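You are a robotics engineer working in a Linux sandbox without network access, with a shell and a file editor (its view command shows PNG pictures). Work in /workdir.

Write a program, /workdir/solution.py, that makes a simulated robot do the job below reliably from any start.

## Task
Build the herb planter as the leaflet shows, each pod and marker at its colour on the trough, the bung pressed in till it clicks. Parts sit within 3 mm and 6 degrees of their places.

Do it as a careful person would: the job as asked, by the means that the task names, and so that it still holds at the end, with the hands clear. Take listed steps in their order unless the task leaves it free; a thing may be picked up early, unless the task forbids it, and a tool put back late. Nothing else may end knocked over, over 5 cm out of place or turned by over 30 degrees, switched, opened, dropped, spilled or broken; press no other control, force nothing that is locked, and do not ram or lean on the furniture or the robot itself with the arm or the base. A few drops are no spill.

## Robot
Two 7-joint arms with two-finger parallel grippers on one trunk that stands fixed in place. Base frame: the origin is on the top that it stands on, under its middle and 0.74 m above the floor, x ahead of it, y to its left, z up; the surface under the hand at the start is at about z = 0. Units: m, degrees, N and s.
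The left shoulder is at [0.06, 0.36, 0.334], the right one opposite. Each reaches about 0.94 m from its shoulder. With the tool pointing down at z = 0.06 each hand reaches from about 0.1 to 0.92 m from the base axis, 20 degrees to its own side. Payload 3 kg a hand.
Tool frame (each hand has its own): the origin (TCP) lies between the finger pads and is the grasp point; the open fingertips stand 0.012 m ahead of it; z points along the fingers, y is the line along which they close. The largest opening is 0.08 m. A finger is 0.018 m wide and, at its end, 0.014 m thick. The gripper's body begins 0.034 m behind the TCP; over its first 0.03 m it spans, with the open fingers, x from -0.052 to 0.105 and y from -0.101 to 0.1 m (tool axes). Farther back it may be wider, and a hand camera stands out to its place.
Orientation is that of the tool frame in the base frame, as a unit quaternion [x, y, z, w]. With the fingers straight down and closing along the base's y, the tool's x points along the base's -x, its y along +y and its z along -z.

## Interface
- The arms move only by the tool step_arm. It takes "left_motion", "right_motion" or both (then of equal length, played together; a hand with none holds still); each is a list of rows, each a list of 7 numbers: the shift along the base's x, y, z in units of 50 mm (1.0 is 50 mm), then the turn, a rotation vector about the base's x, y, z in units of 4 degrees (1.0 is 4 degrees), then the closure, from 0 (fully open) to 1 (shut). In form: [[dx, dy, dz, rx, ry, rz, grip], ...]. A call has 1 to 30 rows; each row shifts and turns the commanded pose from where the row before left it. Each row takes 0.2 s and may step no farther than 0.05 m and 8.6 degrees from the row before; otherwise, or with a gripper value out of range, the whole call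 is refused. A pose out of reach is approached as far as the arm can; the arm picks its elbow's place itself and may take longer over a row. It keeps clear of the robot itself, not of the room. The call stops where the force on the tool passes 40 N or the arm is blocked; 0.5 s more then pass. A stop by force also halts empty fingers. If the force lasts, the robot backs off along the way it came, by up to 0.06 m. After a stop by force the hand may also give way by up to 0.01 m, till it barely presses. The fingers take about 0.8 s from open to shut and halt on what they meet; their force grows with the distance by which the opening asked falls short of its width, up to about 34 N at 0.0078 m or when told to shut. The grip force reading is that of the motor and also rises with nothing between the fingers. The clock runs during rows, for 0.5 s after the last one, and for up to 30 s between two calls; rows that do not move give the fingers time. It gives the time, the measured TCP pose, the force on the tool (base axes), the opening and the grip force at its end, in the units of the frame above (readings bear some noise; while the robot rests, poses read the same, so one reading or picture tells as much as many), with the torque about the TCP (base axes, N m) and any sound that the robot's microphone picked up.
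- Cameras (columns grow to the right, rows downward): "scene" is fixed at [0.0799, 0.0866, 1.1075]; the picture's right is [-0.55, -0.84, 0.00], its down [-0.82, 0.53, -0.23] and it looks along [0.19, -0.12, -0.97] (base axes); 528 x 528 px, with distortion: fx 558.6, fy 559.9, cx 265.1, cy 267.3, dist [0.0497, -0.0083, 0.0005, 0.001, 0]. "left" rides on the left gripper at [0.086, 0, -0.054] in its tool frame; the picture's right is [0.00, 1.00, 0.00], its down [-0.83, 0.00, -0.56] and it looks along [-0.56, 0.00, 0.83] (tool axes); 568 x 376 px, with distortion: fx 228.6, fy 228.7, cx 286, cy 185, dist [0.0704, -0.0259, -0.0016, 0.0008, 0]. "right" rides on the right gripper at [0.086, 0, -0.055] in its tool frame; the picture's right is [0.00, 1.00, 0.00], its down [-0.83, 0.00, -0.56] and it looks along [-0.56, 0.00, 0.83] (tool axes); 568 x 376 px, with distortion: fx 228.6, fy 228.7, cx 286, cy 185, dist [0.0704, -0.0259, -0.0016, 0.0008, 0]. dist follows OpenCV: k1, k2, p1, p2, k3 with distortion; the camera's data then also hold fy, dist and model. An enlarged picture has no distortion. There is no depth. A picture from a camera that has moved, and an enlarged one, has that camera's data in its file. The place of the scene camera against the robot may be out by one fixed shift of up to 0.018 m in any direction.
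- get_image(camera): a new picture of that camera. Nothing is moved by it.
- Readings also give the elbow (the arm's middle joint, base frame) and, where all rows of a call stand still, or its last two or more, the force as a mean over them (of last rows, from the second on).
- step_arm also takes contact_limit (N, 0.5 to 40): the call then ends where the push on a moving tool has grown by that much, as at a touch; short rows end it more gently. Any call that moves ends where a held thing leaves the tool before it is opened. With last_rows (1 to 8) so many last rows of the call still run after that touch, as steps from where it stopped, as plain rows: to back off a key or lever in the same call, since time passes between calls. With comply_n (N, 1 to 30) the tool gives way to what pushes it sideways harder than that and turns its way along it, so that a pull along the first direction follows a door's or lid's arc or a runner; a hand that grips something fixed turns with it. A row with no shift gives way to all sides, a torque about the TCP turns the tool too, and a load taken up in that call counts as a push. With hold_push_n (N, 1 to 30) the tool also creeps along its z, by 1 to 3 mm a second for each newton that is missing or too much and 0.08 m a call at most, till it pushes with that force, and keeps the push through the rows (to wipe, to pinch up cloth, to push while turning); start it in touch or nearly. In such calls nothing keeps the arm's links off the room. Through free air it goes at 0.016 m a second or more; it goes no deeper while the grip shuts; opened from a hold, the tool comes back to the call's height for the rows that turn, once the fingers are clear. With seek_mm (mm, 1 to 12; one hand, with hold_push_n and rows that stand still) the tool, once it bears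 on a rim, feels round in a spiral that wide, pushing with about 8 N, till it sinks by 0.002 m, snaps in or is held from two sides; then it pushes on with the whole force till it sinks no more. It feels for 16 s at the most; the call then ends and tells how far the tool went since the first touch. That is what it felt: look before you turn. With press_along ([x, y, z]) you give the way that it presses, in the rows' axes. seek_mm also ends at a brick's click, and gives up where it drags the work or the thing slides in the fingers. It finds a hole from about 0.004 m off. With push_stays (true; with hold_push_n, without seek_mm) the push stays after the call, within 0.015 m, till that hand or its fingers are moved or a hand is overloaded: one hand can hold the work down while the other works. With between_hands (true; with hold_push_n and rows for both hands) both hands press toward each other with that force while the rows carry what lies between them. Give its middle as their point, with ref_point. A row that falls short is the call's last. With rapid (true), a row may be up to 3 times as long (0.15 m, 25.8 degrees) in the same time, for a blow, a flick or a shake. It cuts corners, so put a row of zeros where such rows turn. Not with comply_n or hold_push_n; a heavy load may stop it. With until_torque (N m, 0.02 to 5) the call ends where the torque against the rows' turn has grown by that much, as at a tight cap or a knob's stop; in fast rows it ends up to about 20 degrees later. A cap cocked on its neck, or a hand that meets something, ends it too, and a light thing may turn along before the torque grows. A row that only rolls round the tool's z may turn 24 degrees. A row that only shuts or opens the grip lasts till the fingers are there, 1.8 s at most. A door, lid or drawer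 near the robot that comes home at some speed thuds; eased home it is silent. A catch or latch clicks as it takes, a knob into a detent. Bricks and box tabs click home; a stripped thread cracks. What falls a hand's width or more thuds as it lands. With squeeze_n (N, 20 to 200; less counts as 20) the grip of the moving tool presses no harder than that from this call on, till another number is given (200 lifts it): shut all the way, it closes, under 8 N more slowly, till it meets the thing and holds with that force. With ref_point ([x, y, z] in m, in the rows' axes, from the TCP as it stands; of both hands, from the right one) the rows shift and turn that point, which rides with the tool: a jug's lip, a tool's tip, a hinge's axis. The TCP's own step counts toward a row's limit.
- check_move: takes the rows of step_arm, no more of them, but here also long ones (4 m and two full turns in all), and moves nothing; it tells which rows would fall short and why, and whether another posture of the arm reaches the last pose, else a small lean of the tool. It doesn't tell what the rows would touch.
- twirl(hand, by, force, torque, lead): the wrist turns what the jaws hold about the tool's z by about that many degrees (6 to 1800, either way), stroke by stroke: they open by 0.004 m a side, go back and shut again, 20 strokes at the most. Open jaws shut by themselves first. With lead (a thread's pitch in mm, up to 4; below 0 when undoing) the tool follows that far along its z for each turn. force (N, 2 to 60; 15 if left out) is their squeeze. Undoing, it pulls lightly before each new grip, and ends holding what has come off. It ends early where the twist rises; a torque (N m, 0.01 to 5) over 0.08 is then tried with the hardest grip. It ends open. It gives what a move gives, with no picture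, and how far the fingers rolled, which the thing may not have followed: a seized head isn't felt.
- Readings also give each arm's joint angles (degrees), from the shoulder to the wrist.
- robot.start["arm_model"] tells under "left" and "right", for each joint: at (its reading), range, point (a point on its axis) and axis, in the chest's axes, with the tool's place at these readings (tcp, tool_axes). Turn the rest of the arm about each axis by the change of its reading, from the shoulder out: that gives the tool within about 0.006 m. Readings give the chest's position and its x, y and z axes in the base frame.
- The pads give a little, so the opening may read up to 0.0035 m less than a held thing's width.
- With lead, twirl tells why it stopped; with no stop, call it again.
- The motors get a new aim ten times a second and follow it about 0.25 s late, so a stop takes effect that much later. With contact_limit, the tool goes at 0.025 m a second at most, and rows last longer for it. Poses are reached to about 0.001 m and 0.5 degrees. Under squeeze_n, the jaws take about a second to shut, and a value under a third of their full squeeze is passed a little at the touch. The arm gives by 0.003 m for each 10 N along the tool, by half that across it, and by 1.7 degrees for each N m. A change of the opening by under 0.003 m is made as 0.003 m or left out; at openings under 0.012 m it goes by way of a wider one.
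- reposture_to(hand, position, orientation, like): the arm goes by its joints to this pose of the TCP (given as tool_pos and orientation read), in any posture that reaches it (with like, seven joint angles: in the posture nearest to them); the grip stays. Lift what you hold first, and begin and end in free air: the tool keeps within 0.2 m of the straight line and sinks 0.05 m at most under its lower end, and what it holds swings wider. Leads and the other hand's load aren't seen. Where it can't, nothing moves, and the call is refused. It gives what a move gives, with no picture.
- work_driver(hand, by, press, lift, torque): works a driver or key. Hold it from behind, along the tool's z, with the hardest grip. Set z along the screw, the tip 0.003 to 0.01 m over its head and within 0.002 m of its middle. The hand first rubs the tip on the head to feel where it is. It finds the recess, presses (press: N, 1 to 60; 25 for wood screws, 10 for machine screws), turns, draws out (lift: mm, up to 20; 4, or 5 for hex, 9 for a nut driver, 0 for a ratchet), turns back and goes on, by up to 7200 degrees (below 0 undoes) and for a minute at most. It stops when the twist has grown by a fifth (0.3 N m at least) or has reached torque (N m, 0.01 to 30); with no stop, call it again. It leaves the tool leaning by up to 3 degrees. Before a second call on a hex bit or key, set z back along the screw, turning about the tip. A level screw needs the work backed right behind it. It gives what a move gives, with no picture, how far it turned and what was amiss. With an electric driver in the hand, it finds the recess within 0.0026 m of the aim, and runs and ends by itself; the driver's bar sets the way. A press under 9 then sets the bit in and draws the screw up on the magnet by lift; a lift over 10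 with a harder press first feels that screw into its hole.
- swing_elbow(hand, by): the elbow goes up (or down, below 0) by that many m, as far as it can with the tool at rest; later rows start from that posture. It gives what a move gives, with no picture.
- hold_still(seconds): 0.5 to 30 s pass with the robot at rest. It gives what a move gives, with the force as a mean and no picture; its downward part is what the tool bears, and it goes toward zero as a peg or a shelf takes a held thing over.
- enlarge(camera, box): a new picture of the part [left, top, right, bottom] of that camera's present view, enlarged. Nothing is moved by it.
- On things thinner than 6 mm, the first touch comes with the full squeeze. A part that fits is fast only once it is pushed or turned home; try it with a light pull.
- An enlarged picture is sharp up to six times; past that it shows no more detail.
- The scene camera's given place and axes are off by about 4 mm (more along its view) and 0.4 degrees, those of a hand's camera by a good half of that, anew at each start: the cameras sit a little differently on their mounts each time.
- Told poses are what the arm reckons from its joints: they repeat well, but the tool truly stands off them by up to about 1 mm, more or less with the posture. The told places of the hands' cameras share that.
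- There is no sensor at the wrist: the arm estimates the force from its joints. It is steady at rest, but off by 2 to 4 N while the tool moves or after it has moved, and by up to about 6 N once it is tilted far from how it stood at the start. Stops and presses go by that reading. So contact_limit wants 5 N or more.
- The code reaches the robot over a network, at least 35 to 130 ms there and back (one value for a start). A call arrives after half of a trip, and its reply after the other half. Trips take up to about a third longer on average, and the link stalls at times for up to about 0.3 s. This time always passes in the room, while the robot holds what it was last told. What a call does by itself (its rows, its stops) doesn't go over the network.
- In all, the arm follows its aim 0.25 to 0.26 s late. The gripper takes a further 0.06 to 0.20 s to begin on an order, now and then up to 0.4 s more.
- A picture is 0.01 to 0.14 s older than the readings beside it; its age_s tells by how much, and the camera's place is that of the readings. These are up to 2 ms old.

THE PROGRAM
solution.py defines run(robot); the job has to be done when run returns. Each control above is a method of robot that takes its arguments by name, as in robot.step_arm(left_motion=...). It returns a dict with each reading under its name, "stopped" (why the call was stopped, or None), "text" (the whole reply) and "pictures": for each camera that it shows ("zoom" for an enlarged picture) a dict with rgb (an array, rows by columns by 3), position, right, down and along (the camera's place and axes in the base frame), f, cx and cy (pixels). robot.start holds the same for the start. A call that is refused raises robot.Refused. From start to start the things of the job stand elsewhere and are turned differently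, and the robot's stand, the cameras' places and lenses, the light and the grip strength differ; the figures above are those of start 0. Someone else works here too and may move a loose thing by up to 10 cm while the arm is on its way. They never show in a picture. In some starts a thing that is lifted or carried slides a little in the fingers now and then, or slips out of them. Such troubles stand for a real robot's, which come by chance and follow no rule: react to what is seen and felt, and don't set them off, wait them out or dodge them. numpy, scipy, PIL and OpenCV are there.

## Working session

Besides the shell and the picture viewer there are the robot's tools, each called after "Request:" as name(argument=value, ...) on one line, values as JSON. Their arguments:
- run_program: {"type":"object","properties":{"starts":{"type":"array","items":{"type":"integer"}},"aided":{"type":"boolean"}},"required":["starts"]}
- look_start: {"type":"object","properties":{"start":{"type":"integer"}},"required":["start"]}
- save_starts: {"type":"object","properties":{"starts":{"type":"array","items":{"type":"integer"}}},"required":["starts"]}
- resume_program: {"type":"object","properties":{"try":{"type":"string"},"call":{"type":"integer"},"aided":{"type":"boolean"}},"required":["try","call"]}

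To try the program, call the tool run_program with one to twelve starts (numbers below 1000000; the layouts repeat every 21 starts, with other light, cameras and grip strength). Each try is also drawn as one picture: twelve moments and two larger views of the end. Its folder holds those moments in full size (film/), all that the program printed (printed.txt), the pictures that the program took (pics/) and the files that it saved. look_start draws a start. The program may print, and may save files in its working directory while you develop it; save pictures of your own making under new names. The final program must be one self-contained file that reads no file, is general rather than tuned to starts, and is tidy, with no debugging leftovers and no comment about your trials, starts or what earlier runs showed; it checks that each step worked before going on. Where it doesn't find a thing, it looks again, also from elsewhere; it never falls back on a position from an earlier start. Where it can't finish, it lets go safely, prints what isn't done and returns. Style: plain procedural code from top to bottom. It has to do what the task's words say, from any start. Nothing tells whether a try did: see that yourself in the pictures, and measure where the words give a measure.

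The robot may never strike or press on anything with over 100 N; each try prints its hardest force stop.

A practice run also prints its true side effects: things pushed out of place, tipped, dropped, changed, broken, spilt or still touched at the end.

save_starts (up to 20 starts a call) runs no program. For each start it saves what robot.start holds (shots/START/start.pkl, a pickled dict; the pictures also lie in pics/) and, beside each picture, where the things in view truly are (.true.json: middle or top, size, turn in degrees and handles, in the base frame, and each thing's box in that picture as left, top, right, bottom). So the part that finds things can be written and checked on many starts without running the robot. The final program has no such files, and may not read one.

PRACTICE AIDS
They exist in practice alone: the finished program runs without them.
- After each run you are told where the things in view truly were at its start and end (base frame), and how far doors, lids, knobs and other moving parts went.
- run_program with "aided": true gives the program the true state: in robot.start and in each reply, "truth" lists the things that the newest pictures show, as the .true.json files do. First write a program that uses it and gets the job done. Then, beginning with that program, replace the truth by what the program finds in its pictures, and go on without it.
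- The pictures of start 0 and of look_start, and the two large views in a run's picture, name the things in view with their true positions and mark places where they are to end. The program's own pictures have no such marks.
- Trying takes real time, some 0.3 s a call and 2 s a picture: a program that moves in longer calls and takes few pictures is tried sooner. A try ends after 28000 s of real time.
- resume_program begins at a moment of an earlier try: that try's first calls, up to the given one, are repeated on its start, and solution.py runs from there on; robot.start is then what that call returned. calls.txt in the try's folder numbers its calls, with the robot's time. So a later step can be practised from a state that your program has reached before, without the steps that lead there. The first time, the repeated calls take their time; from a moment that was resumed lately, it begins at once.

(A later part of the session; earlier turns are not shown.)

Request:
run_program(starts=[0,1,3,4,5,6,8,9,11,12,14,17], aided=true)

```text
start 0: the program ran to its end; ended at 39 s after 36 calls; force stops 0; side effects: none; picture: runs/012_start0/film.png
truly, at the start (base frame, m): herb planter trough middle [0.348, -0.083, 0.041], turned -87.0 degrees; pot plate middle [0.204, -0.101, 0.018], turned 79.0 degrees; pot basket middle [0.291, -0.34, 0.038], turned -77.0 degrees; seedling dome middle [0.258, -0.475, 0.037], turned 178.0 degrees; basil pod middle [0.319, 0.141, 0.042], turned -87.0 degrees; basil marker middle [0.28, 0.204, 0.034], turned -87.0 degrees; pot basket middle [0.221, -0.335, 0.038], turned 93.0 degrees; seedling dome middle [0.358, -0.452, 0.037], turned -9.0 degrees; thyme pod middle [0.46, 0.18, 0.042], turned -155.0 degrees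; thyme marker middle [0.335, 0.207, 0.034], turned -87.0 degrees; pot basket middle [0.37, -0.299, 0.038], turned 141.0 degrees; seedling dome middle [0.489, -0.418, 0.037], turned -102.0 degrees; chives pod middle [0.254, 0.062, 0.042], turned -102.0 degrees; chives marker middle [0.225, 0.201, 0.034], turned -87.0 degrees; gauge tube middle [0.237, 0.267, 0.052], turned -87.0 degrees; level float middle [0.302, 0.27, 0.06], turned -87.0 degrees
truly, at the end (base frame, m): herb planter trough middle [0.348, -0.083, 0.041], turned -87.0 degrees; pot plate middle [0.204, -0.101, 0.018], turned 79.0 degrees; pot basket middle [0.291, -0.34, 0.038], turned -77.0 degrees; seedling dome middle [0.258, -0.475, 0.037], turned 178.0 degrees; basil pod middle [0.319, 0.141, 0.042], turned -87.0 degrees; basil marker middle [0.28, 0.204, 0.034], turned -87.0 degrees; pot basket middle [0.221, -0.335, 0.038], turned 93.0 degrees; seedling dome middle [0.358, -0.452, 0.037], turned -9.0 degrees; thyme pod middle [0.46, 0.18, 0.042], turned -155.0 degrees; thyme marker middle [0.335, 0.207, 0.034], turned -87.0 degrees; pot basket middle [0.37, -0.299, 0.038], turned 141.0 degrees; seedling dome middle [0.489, -0.418, 0.037], turned -102.0 degrees; chives pod middle [0.254, 0.062, 0.042], turned -102.0 degrees; chives marker middle [0.225, 0.201, 0.034], turned -87.0 degrees; gauge tube middle [0.237, 0.267, 0.052], turned -87.0 degrees; level float middle [0.302, 0.27, 0.06], turned -87.0 degrees
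True True True True True True True True

start 1: the program ran to its end; ended at 36 s after 36 calls; force stops 0; side effects: none; picture: runs/012_start1/film.png
truly, at the start (base frame, m): herb planter trough middle [0.364, -0.108, 0.041], turned -88.0 degrees; pot plate middle [0.25, -0.112, 0.018], turned -88.0 degrees; pot basket middle [0.278, -0.346, 0.038], turned -88.0 degrees; seedling dome middle [0.242, -0.441, 0.037], turned 42.0 degrees; basil pod middle [0.368, 0.099, 0.042], turned -30.0 degrees; basil marker middle [0.301, 0.18, 0.034], turned -88.0 degrees; pot basket middle [0.458, -0.417, 0.038], turned -15.0 degrees; seedling dome middle [0.378, -0.509, 0.034], turned 9.0 degrees; thyme pod middle [0.473, 0.15, 0.042], turned -86.0 degrees; thyme marker middle [0.356, 0.182, 0.034], turned -88.0 degrees; pot basket middle [0.45, -0.322, 0.038], turned -15.0 degrees; seedling dome middle [0.47, -0.507, 0.034], turned 17.0 degrees; chives pod middle [0.228, 0.051, 0.042], turned 66.0 degrees; chives marker middle [0.246, 0.178, 0.034], turned -88.0 degrees; gauge tube middle [0.259, 0.244, 0.052], turned -88.0 degrees; level float middle [0.324, 0.246, 0.06], turned -88.0 degrees
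truly, at the end (base frame, m): herb planter trough middle [0.364, -0.108, 0.041], turned -88.0 degrees; pot plate middle [0.25, -0.112, 0.018], turned -88.0 degrees; pot basket middle [0.278, -0.346, 0.038], turned -88.0 degrees; seedling dome middle [0.242, -0.441, 0.037], turned 42.0 degrees; basil pod middle [0.368, 0.099, 0.042], turned -30.0 degrees; basil marker middle [0.301, 0.18, 0.034], turned -88.0 degrees; pot basket middle [0.458, -0.417, 0.038], turned -15.0 degrees; seedling dome middle [0.378, -0.509, 0.034], turned 9.0 degrees; thyme pod middle [0.473, 0.15, 0.042], turned -86.0 degrees; thyme marker middle [0.356, 0.182, 0.034], turned -88.0 degrees; pot basket middle [0.45, -0.322, 0.038], turned -15.0 degrees; seedling dome middle [0.47, -0.507, 0.034], turned 17.0 degrees; chives pod middle [0.228, 0.051, 0.042], turned 66.0 degrees; chives marker middle [0.246, 0.178, 0.034], turned -88.0 degrees; gauge tube middle [0.259, 0.244, 0.052], turned -88.0 degrees; level float middle [0.324, 0.246, 0.06], turned -88.0 degrees
True True True True True True True True

start 3: the program ran to its end; ended at 38 s after 35 calls; force stops 0; side effects: none; picture: runs/012_start3/film.png
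truly, at the start (base frame, m): herb planter trough middle [0.362, 0.001, 0.041], turned -89.0 degrees; pot plate middle [0.248, -0.002, 0.018], turned -89.0 degrees; pot basket middle [0.248, -0.241, 0.038], turned 85.0 degrees; seedling dome middle [0.24, -0.349, 0.037], turned -83.0 degrees; basil pod middle [0.338, 0.225, 0.042], turned -89.0 degrees; basil marker middle [0.302, 0.289, 0.034], turned -89.0 degrees; pot basket middle [0.351, -0.211, 0.038], turned -97.0 degrees; seedling dome middle [0.368, -0.329, 0.037], turned -89.0 degrees; thyme pod middle [0.482, 0.238, 0.042], turned -60.0 degrees; thyme marker middle [0.357, 0.291, 0.034], turned -89.0 degrees; pot basket middle [0.438, -0.255, 0.038], turned 8.0 degrees; seedling dome middle [0.521, -0.367, 0.034], turned -23.0 degrees; chives pod middle [0.213, 0.228, 0.042], turned -39.0 degrees; chives marker middle [0.247, 0.288, 0.034], turned -89.0 degrees; gauge tube middle [0.26, 0.353, 0.052], turned -89.0 degrees; level float middle [0.325, 0.355, 0.06], turned -89.0 degrees
truly, at the end (base frame, m): herb planter trough middle [0.362, 0.001, 0.041], turned -89.0 degrees; pot plate middle [0.248, -0.002, 0.018], turned -89.0 degrees; pot basket middle [0.248, -0.241, 0.038], turned 85.0 degrees; seedling dome middle [0.24, -0.349, 0.037], turned -83.0 degrees; basil pod middle [0.338, 0.225, 0.042], turned -89.0 degrees; basil marker middle [0.302, 0.289, 0.034], turned -89.0 degrees; pot basket middle [0.351, -0.211, 0.038], turned -97.0 degrees; seedling dome middle [0.368, -0.329, 0.037], turned -89.0 degrees; thyme pod middle [0.482, 0.238, 0.042], turned -60.0 degrees; thyme marker middle [0.357, 0.291, 0.034], turned -89.0 degrees; pot basket middle [0.438, -0.255, 0.038], turned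 8.0 degrees; seedling dome middle [0.521, -0.367, 0.034], turned -23.0 degrees; chives pod middle [0.213, 0.228, 0.042], turned -39.0 degrees; chives marker middle [0.247, 0.288, 0.034], turned -89.0 degrees; gauge tube middle [0.26, 0.353, 0.052], turned -89.0 degrees; level float middle [0.325, 0.355, 0.06], turned -89.0 degrees
True True True True True True True True

start 4: the program ran to its end; ended at 37 s after 35 calls; force stops 0; side effects: none; picture: runs/012_start4/film.png
truly, at the start (base frame, m): herb planter trough middle [0.308, -0.08, 0.041], turned -90.0 degrees; pot plate middle [0.194, -0.08, 0.018], turned -90.0 degrees; pot basket middle [0.22, -0.325, 0.038], turned -173.0 degrees; seedling dome middle [0.161, -0.44, 0.037], turned 2.0 degrees; basil pod middle [0.29, 0.145, 0.042], turned -90.0 degrees; basil marker middle [0.255, 0.21, 0.034], turned -90.0 degrees; pot basket middle [0.307, -0.315, 0.038], turned -90.0 degrees; seedling dome middle [0.269, -0.481, 0.034], turned -12.0 degrees; thyme pod middle [0.441, 0.188, 0.042], turned 0.0 degrees; thyme marker middle [0.31, 0.21, 0.034], turned -90.0 degrees; pot basket middle [0.383, -0.302, 0.038], turned -65.0 degrees; seedling dome middle [0.446, -0.415, 0.037], turned 79.0 degrees; chives pod middle [0.197, 0.086, 0.042], turned 35.0 degrees; chives marker middle [0.2, 0.21, 0.034], turned -90.0 degrees; gauge tube middle [0.215, 0.275, 0.052], turned -90.0 degrees; level float middle [0.28, 0.275, 0.06], turned -90.0 degrees
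truly, at the end (base frame, m): herb planter trough middle [0.308, -0.08, 0.041], turned -90.0 degrees; pot plate middle [0.194, -0.08, 0.018], turned -90.0 degrees; pot basket middle [0.22, -0.325, 0.038], turned -173.0 degrees; seedling dome middle [0.161, -0.44, 0.037], turned 2.0 degrees; basil pod middle [0.29, 0.145, 0.042], turned -90.0 degrees; basil marker middle [0.255, 0.21, 0.034], turned -90.0 degrees; pot basket middle [0.307, -0.315, 0.038], turned -90.0 degrees; seedling dome middle [0.269, -0.481, 0.034], turned -12.0 degrees; thyme pod middle [0.441, 0.188, 0.042], turned 0.0 degrees; thyme marker middle [0.31, 0.21, 0.034], turned -90.0 degrees; pot basket middle [0.383, -0.302, 0.038], turned -65.0 degrees; seedling dome middle [0.446, -0.415, 0.037], turned 79.0 degrees; chives pod middle [0.197, 0.086, 0.042], turned 35.0 degrees; chives marker middle [0.2, 0.21, 0.034], turned -90.0 degrees; gauge tube middle [0.215, 0.275, 0.052], turned -90.0 degrees; level float middle [0.28, 0.275, 0.06], turned -90.0 degrees
True True True True True True True True

start 5: the program ran to its end; ended at 40 s after 36 calls; force stops 0; side effects: none; picture: runs/012_start5/film.png
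truly, at the start (base frame, m): herb planter trough middle [0.353, -0.109, 0.041], turned -87.0 degrees; pot plate middle [0.216, -0.12, 0.018], turned -110.0 degrees; pot basket middle [0.313, -0.334, 0.038], turned -165.0 degrees; seedling dome middle [0.219, -0.514, 0.032], turned -12.0 degrees; basil pod middle [0.323, 0.115, 0.042], turned -87.0 degrees; basil marker middle [0.285, 0.178, 0.034], turned -87.0 degrees; pot basket middle [0.272, -0.423, 0.038], turned -75.0 degrees; seedling dome middle [0.377, -0.486, 0.037], turned 52.0 degrees; thyme pod middle [0.398, 0.119, 0.042], turned -87.0 degrees; thyme marker middle [0.34, 0.181, 0.034], turned -87.0 degrees; pot basket middle [0.468, -0.322, 0.038], turned 89.0 degrees; seedling dome middle [0.486, -0.422, 0.037], turned 34.0 degrees; chives pod middle [0.226, 0.081, 0.042], turned -70.0 degrees; chives marker middle [0.23, 0.176, 0.034], turned -87.0 degrees; gauge tube middle [0.242, 0.241, 0.052], turned -87.0 degrees; level float middle [0.307, 0.245, 0.06], turned -87.0 degrees
truly, at the end (base frame, m): herb planter trough middle [0.353, -0.109, 0.041], turned -87.0 degrees; pot plate middle [0.216, -0.12, 0.018], turned -110.0 degrees; pot basket middle [0.313, -0.334, 0.038], turned -165.0 degrees; seedling dome middle [0.219, -0.514, 0.032], turned -12.0 degrees; basil pod middle [0.323, 0.115, 0.042], turned -87.0 degrees; basil marker middle [0.285, 0.178, 0.034], turned -87.0 degrees; pot basket middle [0.272, -0.423, 0.038], turned -75.0 degrees; seedling dome middle [0.377, -0.486, 0.037], turned 52.0 degrees; thyme pod middle [0.398, 0.119, 0.042], turned -87.0 degrees; thyme marker middle [0.34, 0.181, 0.034], turned -87.0 degrees; pot basket middle [0.468, -0.322, 0.038], turned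 89.0 degrees; seedling dome middle [0.486, -0.422, 0.037], turned 34.0 degrees; chives pod middle [0.226, 0.081, 0.042], turned -70.0 degrees; chives marker middle [0.23, 0.176, 0.034], turned -87.0 degrees; gauge tube middle [0.242, 0.241, 0.052], turned -87.0 degrees; level float middle [0.307, 0.245, 0.06], turned -87.0 degrees
True True True True True True True True

start 6: the program ran to its end; ended at 36 s after 35 calls; force stops 0; side effects: none; picture: runs/012_start6/film.png
truly, at the start (base frame, m): herb planter trough middle [0.289, -0.176, 0.041], turned -87.0 degrees; pot plate middle [0.157, -0.114, 0.018], turned -88.0 degrees; pot basket middle [0.186, -0.359, 0.038], turned 76.0 degrees; basil pod middle [0.26, 0.048, 0.042], turned -87.0 degrees; basil marker middle [0.222, 0.111, 0.034], turned -87.0 degrees; pot basket middle [0.3, -0.41, 0.038], turned -87.0 degrees; seedling dome middle [0.305, -0.505, 0.037], turned -87.0 degrees; thyme pod middle [0.405, 0.064, 0.042], turned -14.0 degrees; thyme marker middle [0.277, 0.114, 0.034], turned -87.0 degrees; pot basket middle [0.439, -0.386, 0.038], turned -69.0 degrees; chives pod middle [0.185, 0.044, 0.042], turned -87.0 degrees; chives marker middle [0.167, 0.109, 0.034], turned -87.0 degrees; gauge tube middle [0.179, 0.174, 0.052], turned -87.0 degrees; level float middle [0.244, 0.178, 0.06], turned -87.0 degrees; lamp post middle [0.347, 0.118, 0.095], turned -87.0 degrees; lamp post middle [0.343, 0.183, 0.095], turned -87.0 degrees
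truly, at the end (base frame, m): herb planter trough middle [0.289, -0.176, 0.041], turned -87.0 degrees; pot plate middle [0.157, -0.114, 0.018], turned -88.0 degrees; pot basket middle [0.186, -0.359, 0.038], turned 76.0 degrees; seedling dome middle [0.22, -0.564, 0.037], turned -2.0 degrees; basil pod middle [0.26, 0.048, 0.042], turned -87.0 degrees; basil marker middle [0.222, 0.111, 0.034], turned -87.0 degrees; pot basket middle [0.3, -0.41, 0.038], turned -87.0 degrees; seedling dome middle [0.305, -0.505, 0.037], turned -87.0 degrees; thyme pod middle [0.405, 0.064, 0.042], turned -14.0 degrees; thyme marker middle [0.277, 0.114, 0.034], turned -87.0 degrees; pot basket middle [0.439, -0.386, 0.038], turned -69.0 degrees; seedling dome middle [0.413, -0.538, 0.037], turned -24.0 degrees; chives pod middle [0.185, 0.044, 0.042], turned -87.0 degrees; chives marker middle [0.167, 0.109, 0.034], turned -87.0 degrees; gauge tube middle [0.179, 0.174, 0.052], turned -87.0 degrees; level float middle [0.244, 0.178, 0.06], turned -87.0 degrees
True True True True True True True True

start 8: the program ran to its end; ended at 39 s after 36 calls; force stops 0; side effects: none; picture: runs/012_start8/film.png
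truly, at the start (base frame, m): herb planter trough middle [0.354, -0.04, 0.041], turned -87.0 degrees; pot plate middle [0.24, -0.046, 0.018], turned -87.0 degrees; pot basket middle [0.263, -0.272, 0.038], turned -34.0 degrees; seedling dome middle [0.227, -0.433, 0.033], turned 88.0 degrees; basil pod middle [0.288, 0.164, 0.042], turned -133.0 degrees; basil marker middle [0.285, 0.247, 0.034], turned -87.0 degrees; pot basket middle [0.376, -0.298, 0.038], turned 88.0 degrees; seedling dome middle [0.371, -0.408, 0.037], turned -134.0 degrees; thyme pod middle [0.473, 0.17, 0.042], turned 17.0 degrees; thyme marker middle [0.34, 0.25, 0.034], turned -87.0 degrees; pot basket middle [0.457, -0.27, 0.038], turned -87.0 degrees; seedling dome middle [0.495, -0.399, 0.037], turned -59.0 degrees; chives pod middle [0.226, 0.124, 0.042], turned 90.0 degrees; chives marker middle [0.23, 0.244, 0.034], turned -87.0 degrees; gauge tube middle [0.241, 0.309, 0.052], turned -87.0 degrees; level float middle [0.306, 0.313, 0.06], turned -87.0 degrees
truly, at the end (base frame, m): herb planter trough middle [0.354, -0.04, 0.041], turned -87.0 degrees; pot plate middle [0.24, -0.046, 0.018], turned -87.0 degrees; pot basket middle [0.263, -0.272, 0.038], turned -34.0 degrees; seedling dome middle [0.227, -0.433, 0.033], turned 88.0 degrees; basil pod middle [0.288, 0.164, 0.042], turned -133.0 degrees; basil marker middle [0.285, 0.247, 0.034], turned -87.0 degrees; pot basket middle [0.376, -0.298, 0.038], turned 88.0 degrees; seedling dome middle [0.371, -0.408, 0.037], turned -134.0 degrees; thyme pod middle [0.473, 0.17, 0.042], turned 17.0 degrees; thyme marker middle [0.34, 0.25, 0.034], turned -87.0 degrees; pot basket middle [0.457, -0.27, 0.038], turned -87.0 degrees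; seedling dome middle [0.495, -0.399, 0.037], turned -59.0 degrees; chives pod middle [0.226, 0.124, 0.042], turned 90.0 degrees; chives marker middle [0.23, 0.244, 0.034], turned -87.0 degrees; gauge tube middle [0.241, 0.309, 0.052], turned -87.0 degrees; level float middle [0.306, 0.313, 0.06], turned -87.0 degrees
True True True True True True True True

start 9: the program ran to its end; ended at 34 s after 35 calls; force stops 0; side effects: none; picture: runs/012_start9/film.png
truly, at the start (base frame, m): herb planter trough middle [0.362, -0.175, 0.041], turned -89.0 degrees; pot plate middle [0.248, -0.177, 0.018], turned -89.0 degrees; pot basket middle [0.181, -0.42, 0.022], turned -41.0 degrees; seedling dome middle [0.284, -0.525, 0.037], turned -95.0 degrees; basil pod middle [0.341, 0.05, 0.042], turned -89.0 degrees; basil marker middle [0.305, 0.114, 0.034], turned -89.0 degrees; pot basket middle [0.351, -0.409, 0.038], turned -129.0 degrees; seedling dome middle [0.366, -0.547, 0.037], turned -8.0 degrees; thyme pod middle [0.469, 0.028, 0.042], turned 80.0 degrees; thyme marker middle [0.36, 0.115, 0.034], turned -89.0 degrees; pot basket middle [0.456, -0.409, 0.038], turned -89.0 degrees; seedling dome middle [0.515, -0.523, 0.037], turned 16.0 degrees; chives pod middle [0.17, -0.035, 0.016], turned -92.0 degrees; chives marker middle [0.25, 0.114, 0.034], turned -89.0 degrees; gauge tube middle [0.265, 0.179, 0.052], turned -89.0 degrees; level float middle [0.33, 0.18, 0.06], turned -89.0 degrees
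truly, at the end (base frame, m): herb planter trough middle [0.362, -0.175, 0.041], turned -89.0 degrees; pot plate middle [0.248, -0.177, 0.018], turned -89.0 degrees; pot basket middle [0.181, -0.42, 0.022], turned -41.0 degrees; seedling dome middle [0.284, -0.525, 0.037], turned -95.0 degrees; basil pod middle [0.341, 0.05, 0.042], turned -89.0 degrees; basil marker middle [0.305, 0.114, 0.034], turned -89.0 degrees; pot basket middle [0.351, -0.409, 0.038], turned -129.0 degrees; seedling dome middle [0.366, -0.547, 0.037], turned -8.0 degrees; thyme pod middle [0.469, 0.028, 0.042], turned 80.0 degrees; thyme marker middle [0.36, 0.115, 0.034], turned -89.0 degrees; pot basket middle [0.456, -0.409, 0.038], turned -89.0 degrees; seedling dome middle [0.515, -0.523, 0.037], turned 16.0 degrees; chives pod middle [0.17, -0.035, 0.016], turned -92.0 degrees; chives marker middle [0.25, 0.114, 0.034], turned -89.0 degrees; gauge tube middle [0.265, 0.179, 0.052], turned -89.0 degrees; level float middle [0.33, 0.18, 0.06], turned -89.0 degrees
True True True True True True True True

start 11: the program ran to its end; ended at 38 s after 35 calls; force stops 0; side effects: none; picture: runs/012_start11/film.png
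truly, at the start (base frame, m): herb planter trough middle [0.352, -0.138, 0.041], turned -88.0 degrees; pot plate middle [0.238, -0.142, 0.018], turned -88.0 degrees; pot basket middle [0.195, -0.36, 0.032], turned 68.0 degrees; seedling dome middle [0.236, -0.485, 0.037], turned -44.0 degrees; basil pod middle [0.326, 0.086, 0.042], turned -88.0 degrees; basil marker middle [0.289, 0.15, 0.034], turned -88.0 degrees; pot basket middle [0.36, -0.373, 0.038], turned -88.0 degrees; seedling dome middle [0.328, -0.45, 0.037], turned 167.0 degrees; thyme pod middle [0.487, 0.135, 0.042], turned -33.0 degrees; thyme marker middle [0.344, 0.152, 0.034], turned -88.0 degrees; pot basket middle [0.448, -0.349, 0.038], turned 30.0 degrees; seedling dome middle [0.491, -0.464, 0.037], turned -177.0 degrees; chives pod middle [0.239, 0.047, 0.042], turned 84.0 degrees; chives marker middle [0.234, 0.148, 0.034], turned -88.0 degrees; gauge tube middle [0.247, 0.214, 0.052], turned -88.0 degrees; level float middle [0.312, 0.216, 0.06], turned -88.0 degrees
truly, at the end (base frame, m): herb planter trough middle [0.352, -0.138, 0.041], turned -88.0 degrees; pot plate middle [0.238, -0.142, 0.018], turned -88.0 degrees; pot basket middle [0.195, -0.36, 0.032], turned 68.0 degrees; seedling dome middle [0.236, -0.485, 0.037], turned -44.0 degrees; basil pod middle [0.326, 0.086, 0.042], turned -88.0 degrees; basil marker middle [0.289, 0.15, 0.034], turned -88.0 degrees; pot basket middle [0.36, -0.373, 0.038], turned -88.0 degrees; seedling dome middle [0.328, -0.45, 0.037], turned 167.0 degrees; thyme pod middle [0.487, 0.135, 0.042], turned -33.0 degrees; thyme marker middle [0.344, 0.152, 0.034], turned -88.0 degrees; pot basket middle [0.448, -0.349, 0.038], turned 30.0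 degrees; seedling dome middle [0.491, -0.464, 0.037], turned -177.0 degrees; chives pod middle [0.239, 0.047, 0.042], turned 84.0 degrees; chives marker middle [0.234, 0.148, 0.034], turned -88.0 degrees; gauge tube middle [0.247, 0.214, 0.052], turned -88.0 degrees; level float middle [0.312, 0.216, 0.06], turned -88.0 degrees
True True True True True True True True

start 12: the program ran to its end; ended at 38 s after 36 calls; force stops 0; side effects: none; picture: runs/012_start12/film.png
truly, at the start (base frame, m): herb planter trough middle [0.31, -0.137, 0.041], turned -90.0 degrees; pot plate middle [0.154, -0.081, 0.017], turned -111.0 degrees; pot basket middle [0.216, -0.372, 0.038], turned -90.0 degrees; seedling dome middle [0.173, -0.494, 0.037], turned -143.0 degrees; basil pod middle [0.258, 0.097, 0.042], turned 166.0 degrees; basil marker middle [0.257, 0.153, 0.034], turned -90.0 degrees; pot basket middle [0.308, -0.372, 0.038], turned -90.0 degrees; seedling dome middle [0.293, -0.51, 0.037], turned -44.0 degrees; thyme pod middle [0.417, 0.093, 0.042], turned 3.0 degrees; thyme marker middle [0.312, 0.153, 0.034], turned -90.0 degrees; pot basket middle [0.422, -0.348, 0.038], turned 10.0 degrees; seedling dome middle [0.443, -0.544, 0.032], turned -10.0 degrees; chives pod middle [0.112, 0.122, 0.016], turned 89.0 degrees; chives marker middle [0.202, 0.153, 0.034], turned -90.0 degrees; gauge tube middle [0.217, 0.218, 0.052], turned -90.0 degrees; level float middle [0.282, 0.218, 0.06], turned -90.0 degrees
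truly, at the end (base frame, m): herb planter trough middle [0.31, -0.137, 0.041], turned -90.0 degrees; pot plate middle [0.154, -0.081, 0.017], turned -111.0 degrees; pot basket middle [0.216, -0.372, 0.038], turned -90.0 degrees; seedling dome middle [0.173, -0.494, 0.037], turned -143.0 degrees; basil pod middle [0.258, 0.097, 0.042], turned 166.0 degrees; basil marker middle [0.257, 0.153, 0.034], turned -90.0 degrees; pot basket middle [0.308, -0.372, 0.038], turned -90.0 degrees; seedling dome middle [0.293, -0.51, 0.037], turned -44.0 degrees; thyme pod middle [0.417, 0.093, 0.042], turned 3.0 degrees; thyme marker middle [0.312, 0.153, 0.034], turned -90.0 degrees; pot basket middle [0.422, -0.348, 0.038], turned 10.0 degrees; seedling dome middle [0.443, -0.544, 0.032], turned -10.0 degrees; chives pod middle [0.112, 0.122, 0.016], turned 89.0 degrees; chives marker middle [0.202, 0.153, 0.034], turned -90.0 degrees; gauge tube middle [0.217, 0.218, 0.052], turned -90.0 degrees; level float middle [0.282, 0.218, 0.06], turned -90.0 degrees
True True True True True True True True

start 14: the program ran to its end; ended at 39 s after 36 calls; force stops 0; side effects: none; picture: runs/012_start14/film.png
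truly, at the start (base frame, m): herb planter trough middle [0.364, -0.124, 0.041], turned -89.0 degrees; pot plate middle [0.224, -0.118, 0.018], turned 70.0 degrees; pot basket middle [0.27, -0.339, 0.038], turned 84.0 degrees; seedling dome middle [0.218, -0.512, 0.032], turned -157.0 degrees; basil pod middle [0.343, 0.101, 0.042], turned -89.0 degrees; basil marker middle [0.308, 0.165, 0.034], turned -89.0 degrees; pot basket middle [0.262, -0.418, 0.038], turned -11.0 degrees; seedling dome middle [0.349, -0.46, 0.037], turned -58.0 degrees; thyme pod middle [0.418, 0.102, 0.042], turned -89.0 degrees; thyme marker middle [0.363, 0.166, 0.034], turned -89.0 degrees; pot basket middle [0.492, -0.341, 0.038], turned 175.0 degrees; seedling dome middle [0.407, -0.343, 0.037], turned -70.0 degrees; chives pod middle [0.171, 0.071, 0.017], turned 104.0 degrees; chives marker middle [0.253, 0.165, 0.034], turned -89.0 degrees; gauge tube middle [0.267, 0.23, 0.052], turned -89.0 degrees; level float middle [0.332, 0.231, 0.06], turned -89.0 degrees
truly, at the end (base frame, m): herb planter trough middle [0.364, -0.124, 0.041], turned -89.0 degrees; pot plate middle [0.224, -0.118, 0.018], turned 70.0 degrees; pot basket middle [0.27, -0.339, 0.038], turned 84.0 degrees; seedling dome middle [0.218, -0.512, 0.032], turned -157.0 degrees; basil pod middle [0.343, 0.101, 0.042], turned -89.0 degrees; basil marker middle [0.308, 0.165, 0.034], turned -89.0 degrees; pot basket middle [0.262, -0.418, 0.038], turned -11.0 degrees; seedling dome middle [0.349, -0.46, 0.037], turned -58.0 degrees; thyme pod middle [0.418, 0.102, 0.042], turned -89.0 degrees; thyme marker middle [0.363, 0.166, 0.034], turned -89.0 degrees; pot basket middle [0.492, -0.341, 0.038], turned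 175.0 degrees; seedling dome middle [0.407, -0.343, 0.037], turned -70.0 degrees; chives pod middle [0.171, 0.071, 0.017], turned 104.0 degrees; chives marker middle [0.253, 0.165, 0.034], turned -89.0 degrees; gauge tube middle [0.267, 0.23, 0.052], turned -89.0 degrees; level float middle [0.332, 0.231, 0.06], turned -89.0 degrees
True True True True True True True True

start 17: the program ran to its end; ended at 37 s after 36 calls; force stops 0; side effects: none; picture: runs/012_start17/film.png
truly, at the start (base frame, m): herb planter trough middle [0.358, -0.148, 0.041], turned -91.0 degrees; pot plate middle [0.244, -0.146, 0.018], turned -91.0 degrees; pot basket middle [0.259, -0.381, 0.038], turned -91.0 degrees; seedling dome middle [0.256, -0.51, 0.037], turned 43.0 degrees; basil pod middle [0.389, 0.048, 0.042], turned -10.0 degrees; basil marker middle [0.311, 0.143, 0.034], turned -91.0 degrees; pot basket middle [0.351, -0.383, 0.038], turned -91.0 degrees; seedling dome middle [0.349, -0.478, 0.037], turned -91.0 degrees; thyme pod middle [0.453, 0.069, 0.042], turned 147.0 degrees; thyme marker middle [0.366, 0.141, 0.034], turned -91.0 degrees; pot basket middle [0.443, -0.385, 0.038], turned -91.0 degrees; seedling dome middle [0.512, -0.472, 0.035], turned -25.0 degrees; chives pod middle [0.27, 0.079, 0.042], turned -91.0 degrees; chives marker middle [0.256, 0.144, 0.034], turned -91.0 degrees; gauge tube middle [0.272, 0.209, 0.052], turned -91.0 degrees; level float middle [0.337, 0.207, 0.06], turned -91.0 degrees
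truly, at the end (base frame, m): herb planter trough middle [0.358, -0.148, 0.041], turned -91.0 degrees; pot plate middle [0.244, -0.146, 0.018], turned -91.0 degrees; pot basket middle [0.259, -0.381, 0.038], turned -91.0 degrees; seedling dome middle [0.256, -0.51, 0.037], turned 43.0 degrees; basil pod middle [0.389, 0.048, 0.042], turned -10.0 degrees; basil marker middle [0.311, 0.143, 0.034], turned -91.0 degrees; pot basket middle [0.351, -0.383, 0.038], turned -91.0 degrees; seedling dome middle [0.349, -0.478, 0.037], turned -91.0 degrees; thyme pod middle [0.453, 0.069, 0.042], turned 147.0 degrees; thyme marker middle [0.366, 0.141, 0.034], turned -91.0 degrees; pot basket middle [0.443, -0.385, 0.038], turned -91.0 degrees; seedling dome middle [0.512, -0.472, 0.035], turned -25.0 degrees; chives pod middle [0.27, 0.079, 0.042], turned -91.0 degrees; chives marker middle [0.256, 0.144, 0.034], turned -91.0 degrees; gauge tube middle [0.272, 0.209, 0.052], turned -91.0 degrees; level float middle [0.337, 0.207, 0.06], turned -91.0 degrees
True True True True True True True True
```

```bash
cd /workdir && ls . src dev runs && wc -l src/* && cat src/00_head.py src/10_math.py src/30_kin.py
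```

```text
.:
dev
pics
runs
shots
solution.py
src
start0

dev:
e1.py
e2.py
e3.py
e4.py
e5.py
e6.py
m1.py
m2.py
m3.py
m4.py
m5.py
m6.py
m7.py
meas.py
mont.py
mont0.png
mont1.png
mont2.png
show.py
t1.py
t2.py
v.png
xlib.py

runs:
002_start1
003_start0
004_start0
005_start0
006_start0
007_start0
008_start0
009_start0
010_start0
011_start9
012_start0
012_start1
012_start11
012_start12
012_start14
012_start17
012_start3
012_start4
012_start5
012_start6
012_start8
012_start9

src:
00_head.py
10_math.py
30_kin.py
32_clear.py
40_move.py
50_cam.py
    4 src/00_head.py
  113 src/10_math.py
   79 src/30_kin.py
  129 src/32_clear.py
  118 src/40_move.py
   74 src/50_cam.py
  517 total
"""Builds the herb planter with two arms. Lengths are in mm and angles in degrees throughout."""
import cv2
import numpy as np
from scipy.spatial.transform import Rotation
# ---------------------------------------------------------------- small geometry

UP = np.array([0.0, 0.0, 1.0])
DOWN = np.diag([-1.0, 1.0, -1.0])


def unit(v):
    v = np.asarray(v, float)
    return v / np.maximum(np.linalg.norm(v, axis=-1, keepdims=True), 1e-12)


def rot(axis, degrees):
    """Rotation matrices about the axis 0, 1 or 2."""
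    a = np.radians(np.asarray(degrees, float))
    m = np.zeros(a.shape + (3, 3))
    i, j = (axis + 1) % 3, (axis + 2) % 3
    m[..., axis, axis] = 1
    m[..., i, i] = m[..., j, j] = np.cos(a)
    m[..., j, i] = np.sin(a)
    m[..., i, j] = -np.sin(a)
    return m


def turn(vector):
    return Rotation.from_rotvec(vector, degrees=True).as_matrix()


def turn_between(start, end):
    return Rotation.from_matrix(end[:3, :3] @ start[:3, :3].T).as_rotvec(degrees=True)


def frame(place=(0, 0, 0), axes=np.eye(3)):
    """4 x 4 poses from places and axes."""
    place, axes = np.asarray(place, float), np.asarray(axes, float)
    pose = np.zeros(np.broadcast_shapes(place.shape[:-1], axes.shape[:-2]) + (4, 4))
    pose[..., :3, :3], pose[..., :3, 3], pose[..., 3, 3] = axes, place, 1
    return pose


def inverse(pose):
    back = np.swapaxes(pose[..., :3, :3], -1, -2)
    return frame(-(back @ pose[..., :3, 3:])[..., 0], back)


def carry(pose, points):
    """Points given in a frame, expressed outside it."""
    points = np.asarray(points, float)
    if pose.ndim == 2:
        return points @ pose[:3, :3].T + pose[:3, 3]
    return points @ np.swapaxes(pose[..., :3, :3], -1, -2) + pose[..., None, :3, 3]


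def shifted(pose, by):
    pose = pose.copy()
    pose[..., :3, 3] += by
    return pose


def tip_onto(start, end):
    """The least rotation that takes one direction to another."""
    start, end = unit(start), unit(end)
    axis = np.cross(start, end)
    if np.linalg.norm(axis) < 1e-9:
        axis = np.cross(start, [0.8, 0.6, 0.01])
    return turn(unit(axis) * angle(start, end))


def angle(a, b):
    return np.degrees(np.arccos(np.clip((unit(a) * unit(b)).sum(-1), -1, 1)))


def heading(direction):
    return np.degrees(np.arctan2(direction[1], direction[0]))


def wrapped(degrees):
    return (degrees + 180) % 360 - 180


def box(low, high):
    low, high = np.array(low, float), np.array(high, float)
    return 'box', frame((low + high) / 2), (high - low) / 2


def drum(radius, bottom, top, x=0, y=0):
    return 'drum', frame([x, y, (bottom + top) / 2]), np.array([radius, radius, (top - bottom) / 2])


def placed(pose, solids):
    return [(shape, pose @ at, half) for shape, at, half in solids]


def distance(solids, points, cap=1000.0):
    """Signed distance from points to the nearest of some boxes and drums, up to a cap."""
    flat = points.reshape(-1, 3).astype(np.float32)
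    best = np.full(len(flat), cap, np.float32)
    columns = np.ascontiguousarray(flat.T)
    for shape, at, half in solids:
        reach = np.abs(at[:3, :3]) @ half + cap
        near = np.abs(columns[0] - np.float32(at[0, 3])) < reach[0]
        near &= np.abs(columns[1] - np.float32(at[1, 3])) < reach[1]
        near &= np.abs(columns[2] - np.float32(at[2, 3])) < reach[2]
        index = np.flatnonzero(near)
        if not len(index):
            continue
        x, y, z = at[:3, :3].T @ (columns[:, index] - at[:3, 3:])
        if shape == 'drum':
            over = np.array([np.hypot(x, y) - half[0], np.abs(z) - half[2]])
        else:
            over = np.abs([x, y, z]) - half[:, None]
        gap = np.sqrt((np.maximum(over, 0) ** 2).sum(0)) + np.minimum(over.max(0), 0)
        best[index] = np.minimum(best[index], gap)
    return best.reshape(points.shape[:-1])
# ---------------------------------------------------------------- the arms' kinematics

HANDS = ('left', 'right')
OTHER = {'left': 'right', 'right': 'left'}
SHOULDER = {'left': np.array([60.0, 360.0, 334.0]), 'right': np.array([60.0, -360.0, 334.0])}
SIGNS = {'left': np.array([-1, 1, -1, 1, -1, 1, -1]), 'right': np.ones(7)}
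JOINT_LOW = np.array([-164.0, -99, -164, 6, -164, -33, -209])
JOINT_HIGH = np.array([164.0, 99, 164, 174, 164, 179, 119])
UPPER_ARM = np.array([82.5, 0, 316])
FOREARM = np.array([-82.5, 0, 384])
WRIST_TO_TCP = np.array([-88, 0, 207.1])


def link_frames(hand, joints):
    """Poses of the shoulder, upper arm, elbow, forearm, wrist and tool."""
    q = np.moveaxis(np.asarray(joints, float) * SIGNS[hand], -1, 0)
    shoulder = frame(SHOULDER[hand], rot(2, q[0]))
    upper = shoulder @ frame(axes=rot(1, q[1]) @ rot(2, q[2]))
    elbow = upper @ frame(UPPER_ARM, rot(1, q[3]))
    fore = elbow @ frame(FOREARM, rot(2, q[4]))
    wrist = fore @ frame(axes=rot(1, q[5]))
    return [shoulder, upper, elbow, fore, wrist, wrist @ frame(WRIST_TO_TCP, rot(2, q[6]))]


def tool_at(hand, joints):
    return link_frames(hand, joints)[-1]


def joint_room(joints):
    return np.minimum(joints - JOINT_LOW, JOINT_HIGH - joints).min(-1)


def postures(hand, pose, last=np.arange(-201.0, 112, 4)):
    """All postures within the joints' ranges that give a tool pose, for these angles of the last joint."""
    q7 = np.asarray(last, float) * SIGNS[hand][6]
    axes = pose[:3, :3] @ rot(2, -q7)
    back = SHOULDER[hand] - (pose[:3, 3] - axes @ WRIST_TO_TCP)
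    a, b = np.linalg.norm(UPPER_ARM), np.linalg.norm(FOREARM)
    bend = ((back ** 2).sum(1) - a * a - b * b) / (2 * a * b)
    q4 = np.degrees(np.arccos(np.clip(bend, -1, 1))) + angle(UPPER_ARM, FOREARM)
    in_elbow = -rot(1, -q4) @ UPPER_ARM - FOREARM
    in_wrist = np.einsum('nji,nj->ni', axes, back)
    sine = -in_wrist[:, 1] / in_elbow[:, 0]
    valid = (np.abs(bend) < 1) & (np.abs(sine) < 1)
    found = []
    first = np.degrees(np.arcsin(np.clip(sine, -1, 1)))
    for q5 in (first, wrapped(180 - first)):
        q6 = np.degrees(np.arctan2(np.cos(np.radians(q5)) * in_elbow[:, 0], in_elbow[:, 2])
                        - np.arctan2(in_wrist[:, 0], in_wrist[:, 2]))
        m = axes @ rot(1, -q6) @ rot(2, -q5) @ rot(1, -q4)
        for side in (1, -1):
            q1 = np.degrees(np.arctan2(side * m[:, 1, 2], side * m[:, 0, 2]))
            q2 = side * np.degrees(np.arccos(np.clip(m[:, 2, 2], -1, 1)))
            q3 = np.degrees(np.arctan2(side * m[:, 2, 1], -side * m[:, 2, 0]))
            found.append(np.stack([q1, q2, q3, q4, q5, wrapped(q6), q7], 1)[valid] * SIGNS[hand])
    found = np.concatenate(found)
    return found[joint_room(found) > 0]


def follow(hand, joints, poses):
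    """The postures that small joint steps lead to along some tool poses, or None where they can't."""
    q, track = np.array(joints, float), []
    for pose in poses:
        for _ in range(12):
            tools = tool_at(hand, q + np.vstack([np.zeros(7), np.eye(7) * 0.01]))
            miss = np.concatenate([pose[:3, 3] - tools[0, :3, 3], 4 * turn_between(tools[0], pose)])
            if np.linalg.norm(miss) < 0.3:
                break
            spin = tools[1:, :3, :3] @ tools[0, :3, :3].T
            rates = 100 * np.hstack([tools[1:, :3, 3] - tools[0, :3, 3], 4 * np.degrees(spin[:, [2, 0, 1], [1, 2, 0]])])
            free = np.clip(np.minimum(q - JOINT_LOW, JOINT_HIGH - q) / 10, 0.05, 1)[:, None] * rates
            step = free @ np.linalg.solve(rates.T @ free + 0.01 * np.eye(6), miss)
            q = q + step * min(1, 12 / np.abs(step).max())
        else:
            return None
        if joint_room(q) < 1.5:
            return None
        track.append(q)
    return np.array(track)
```

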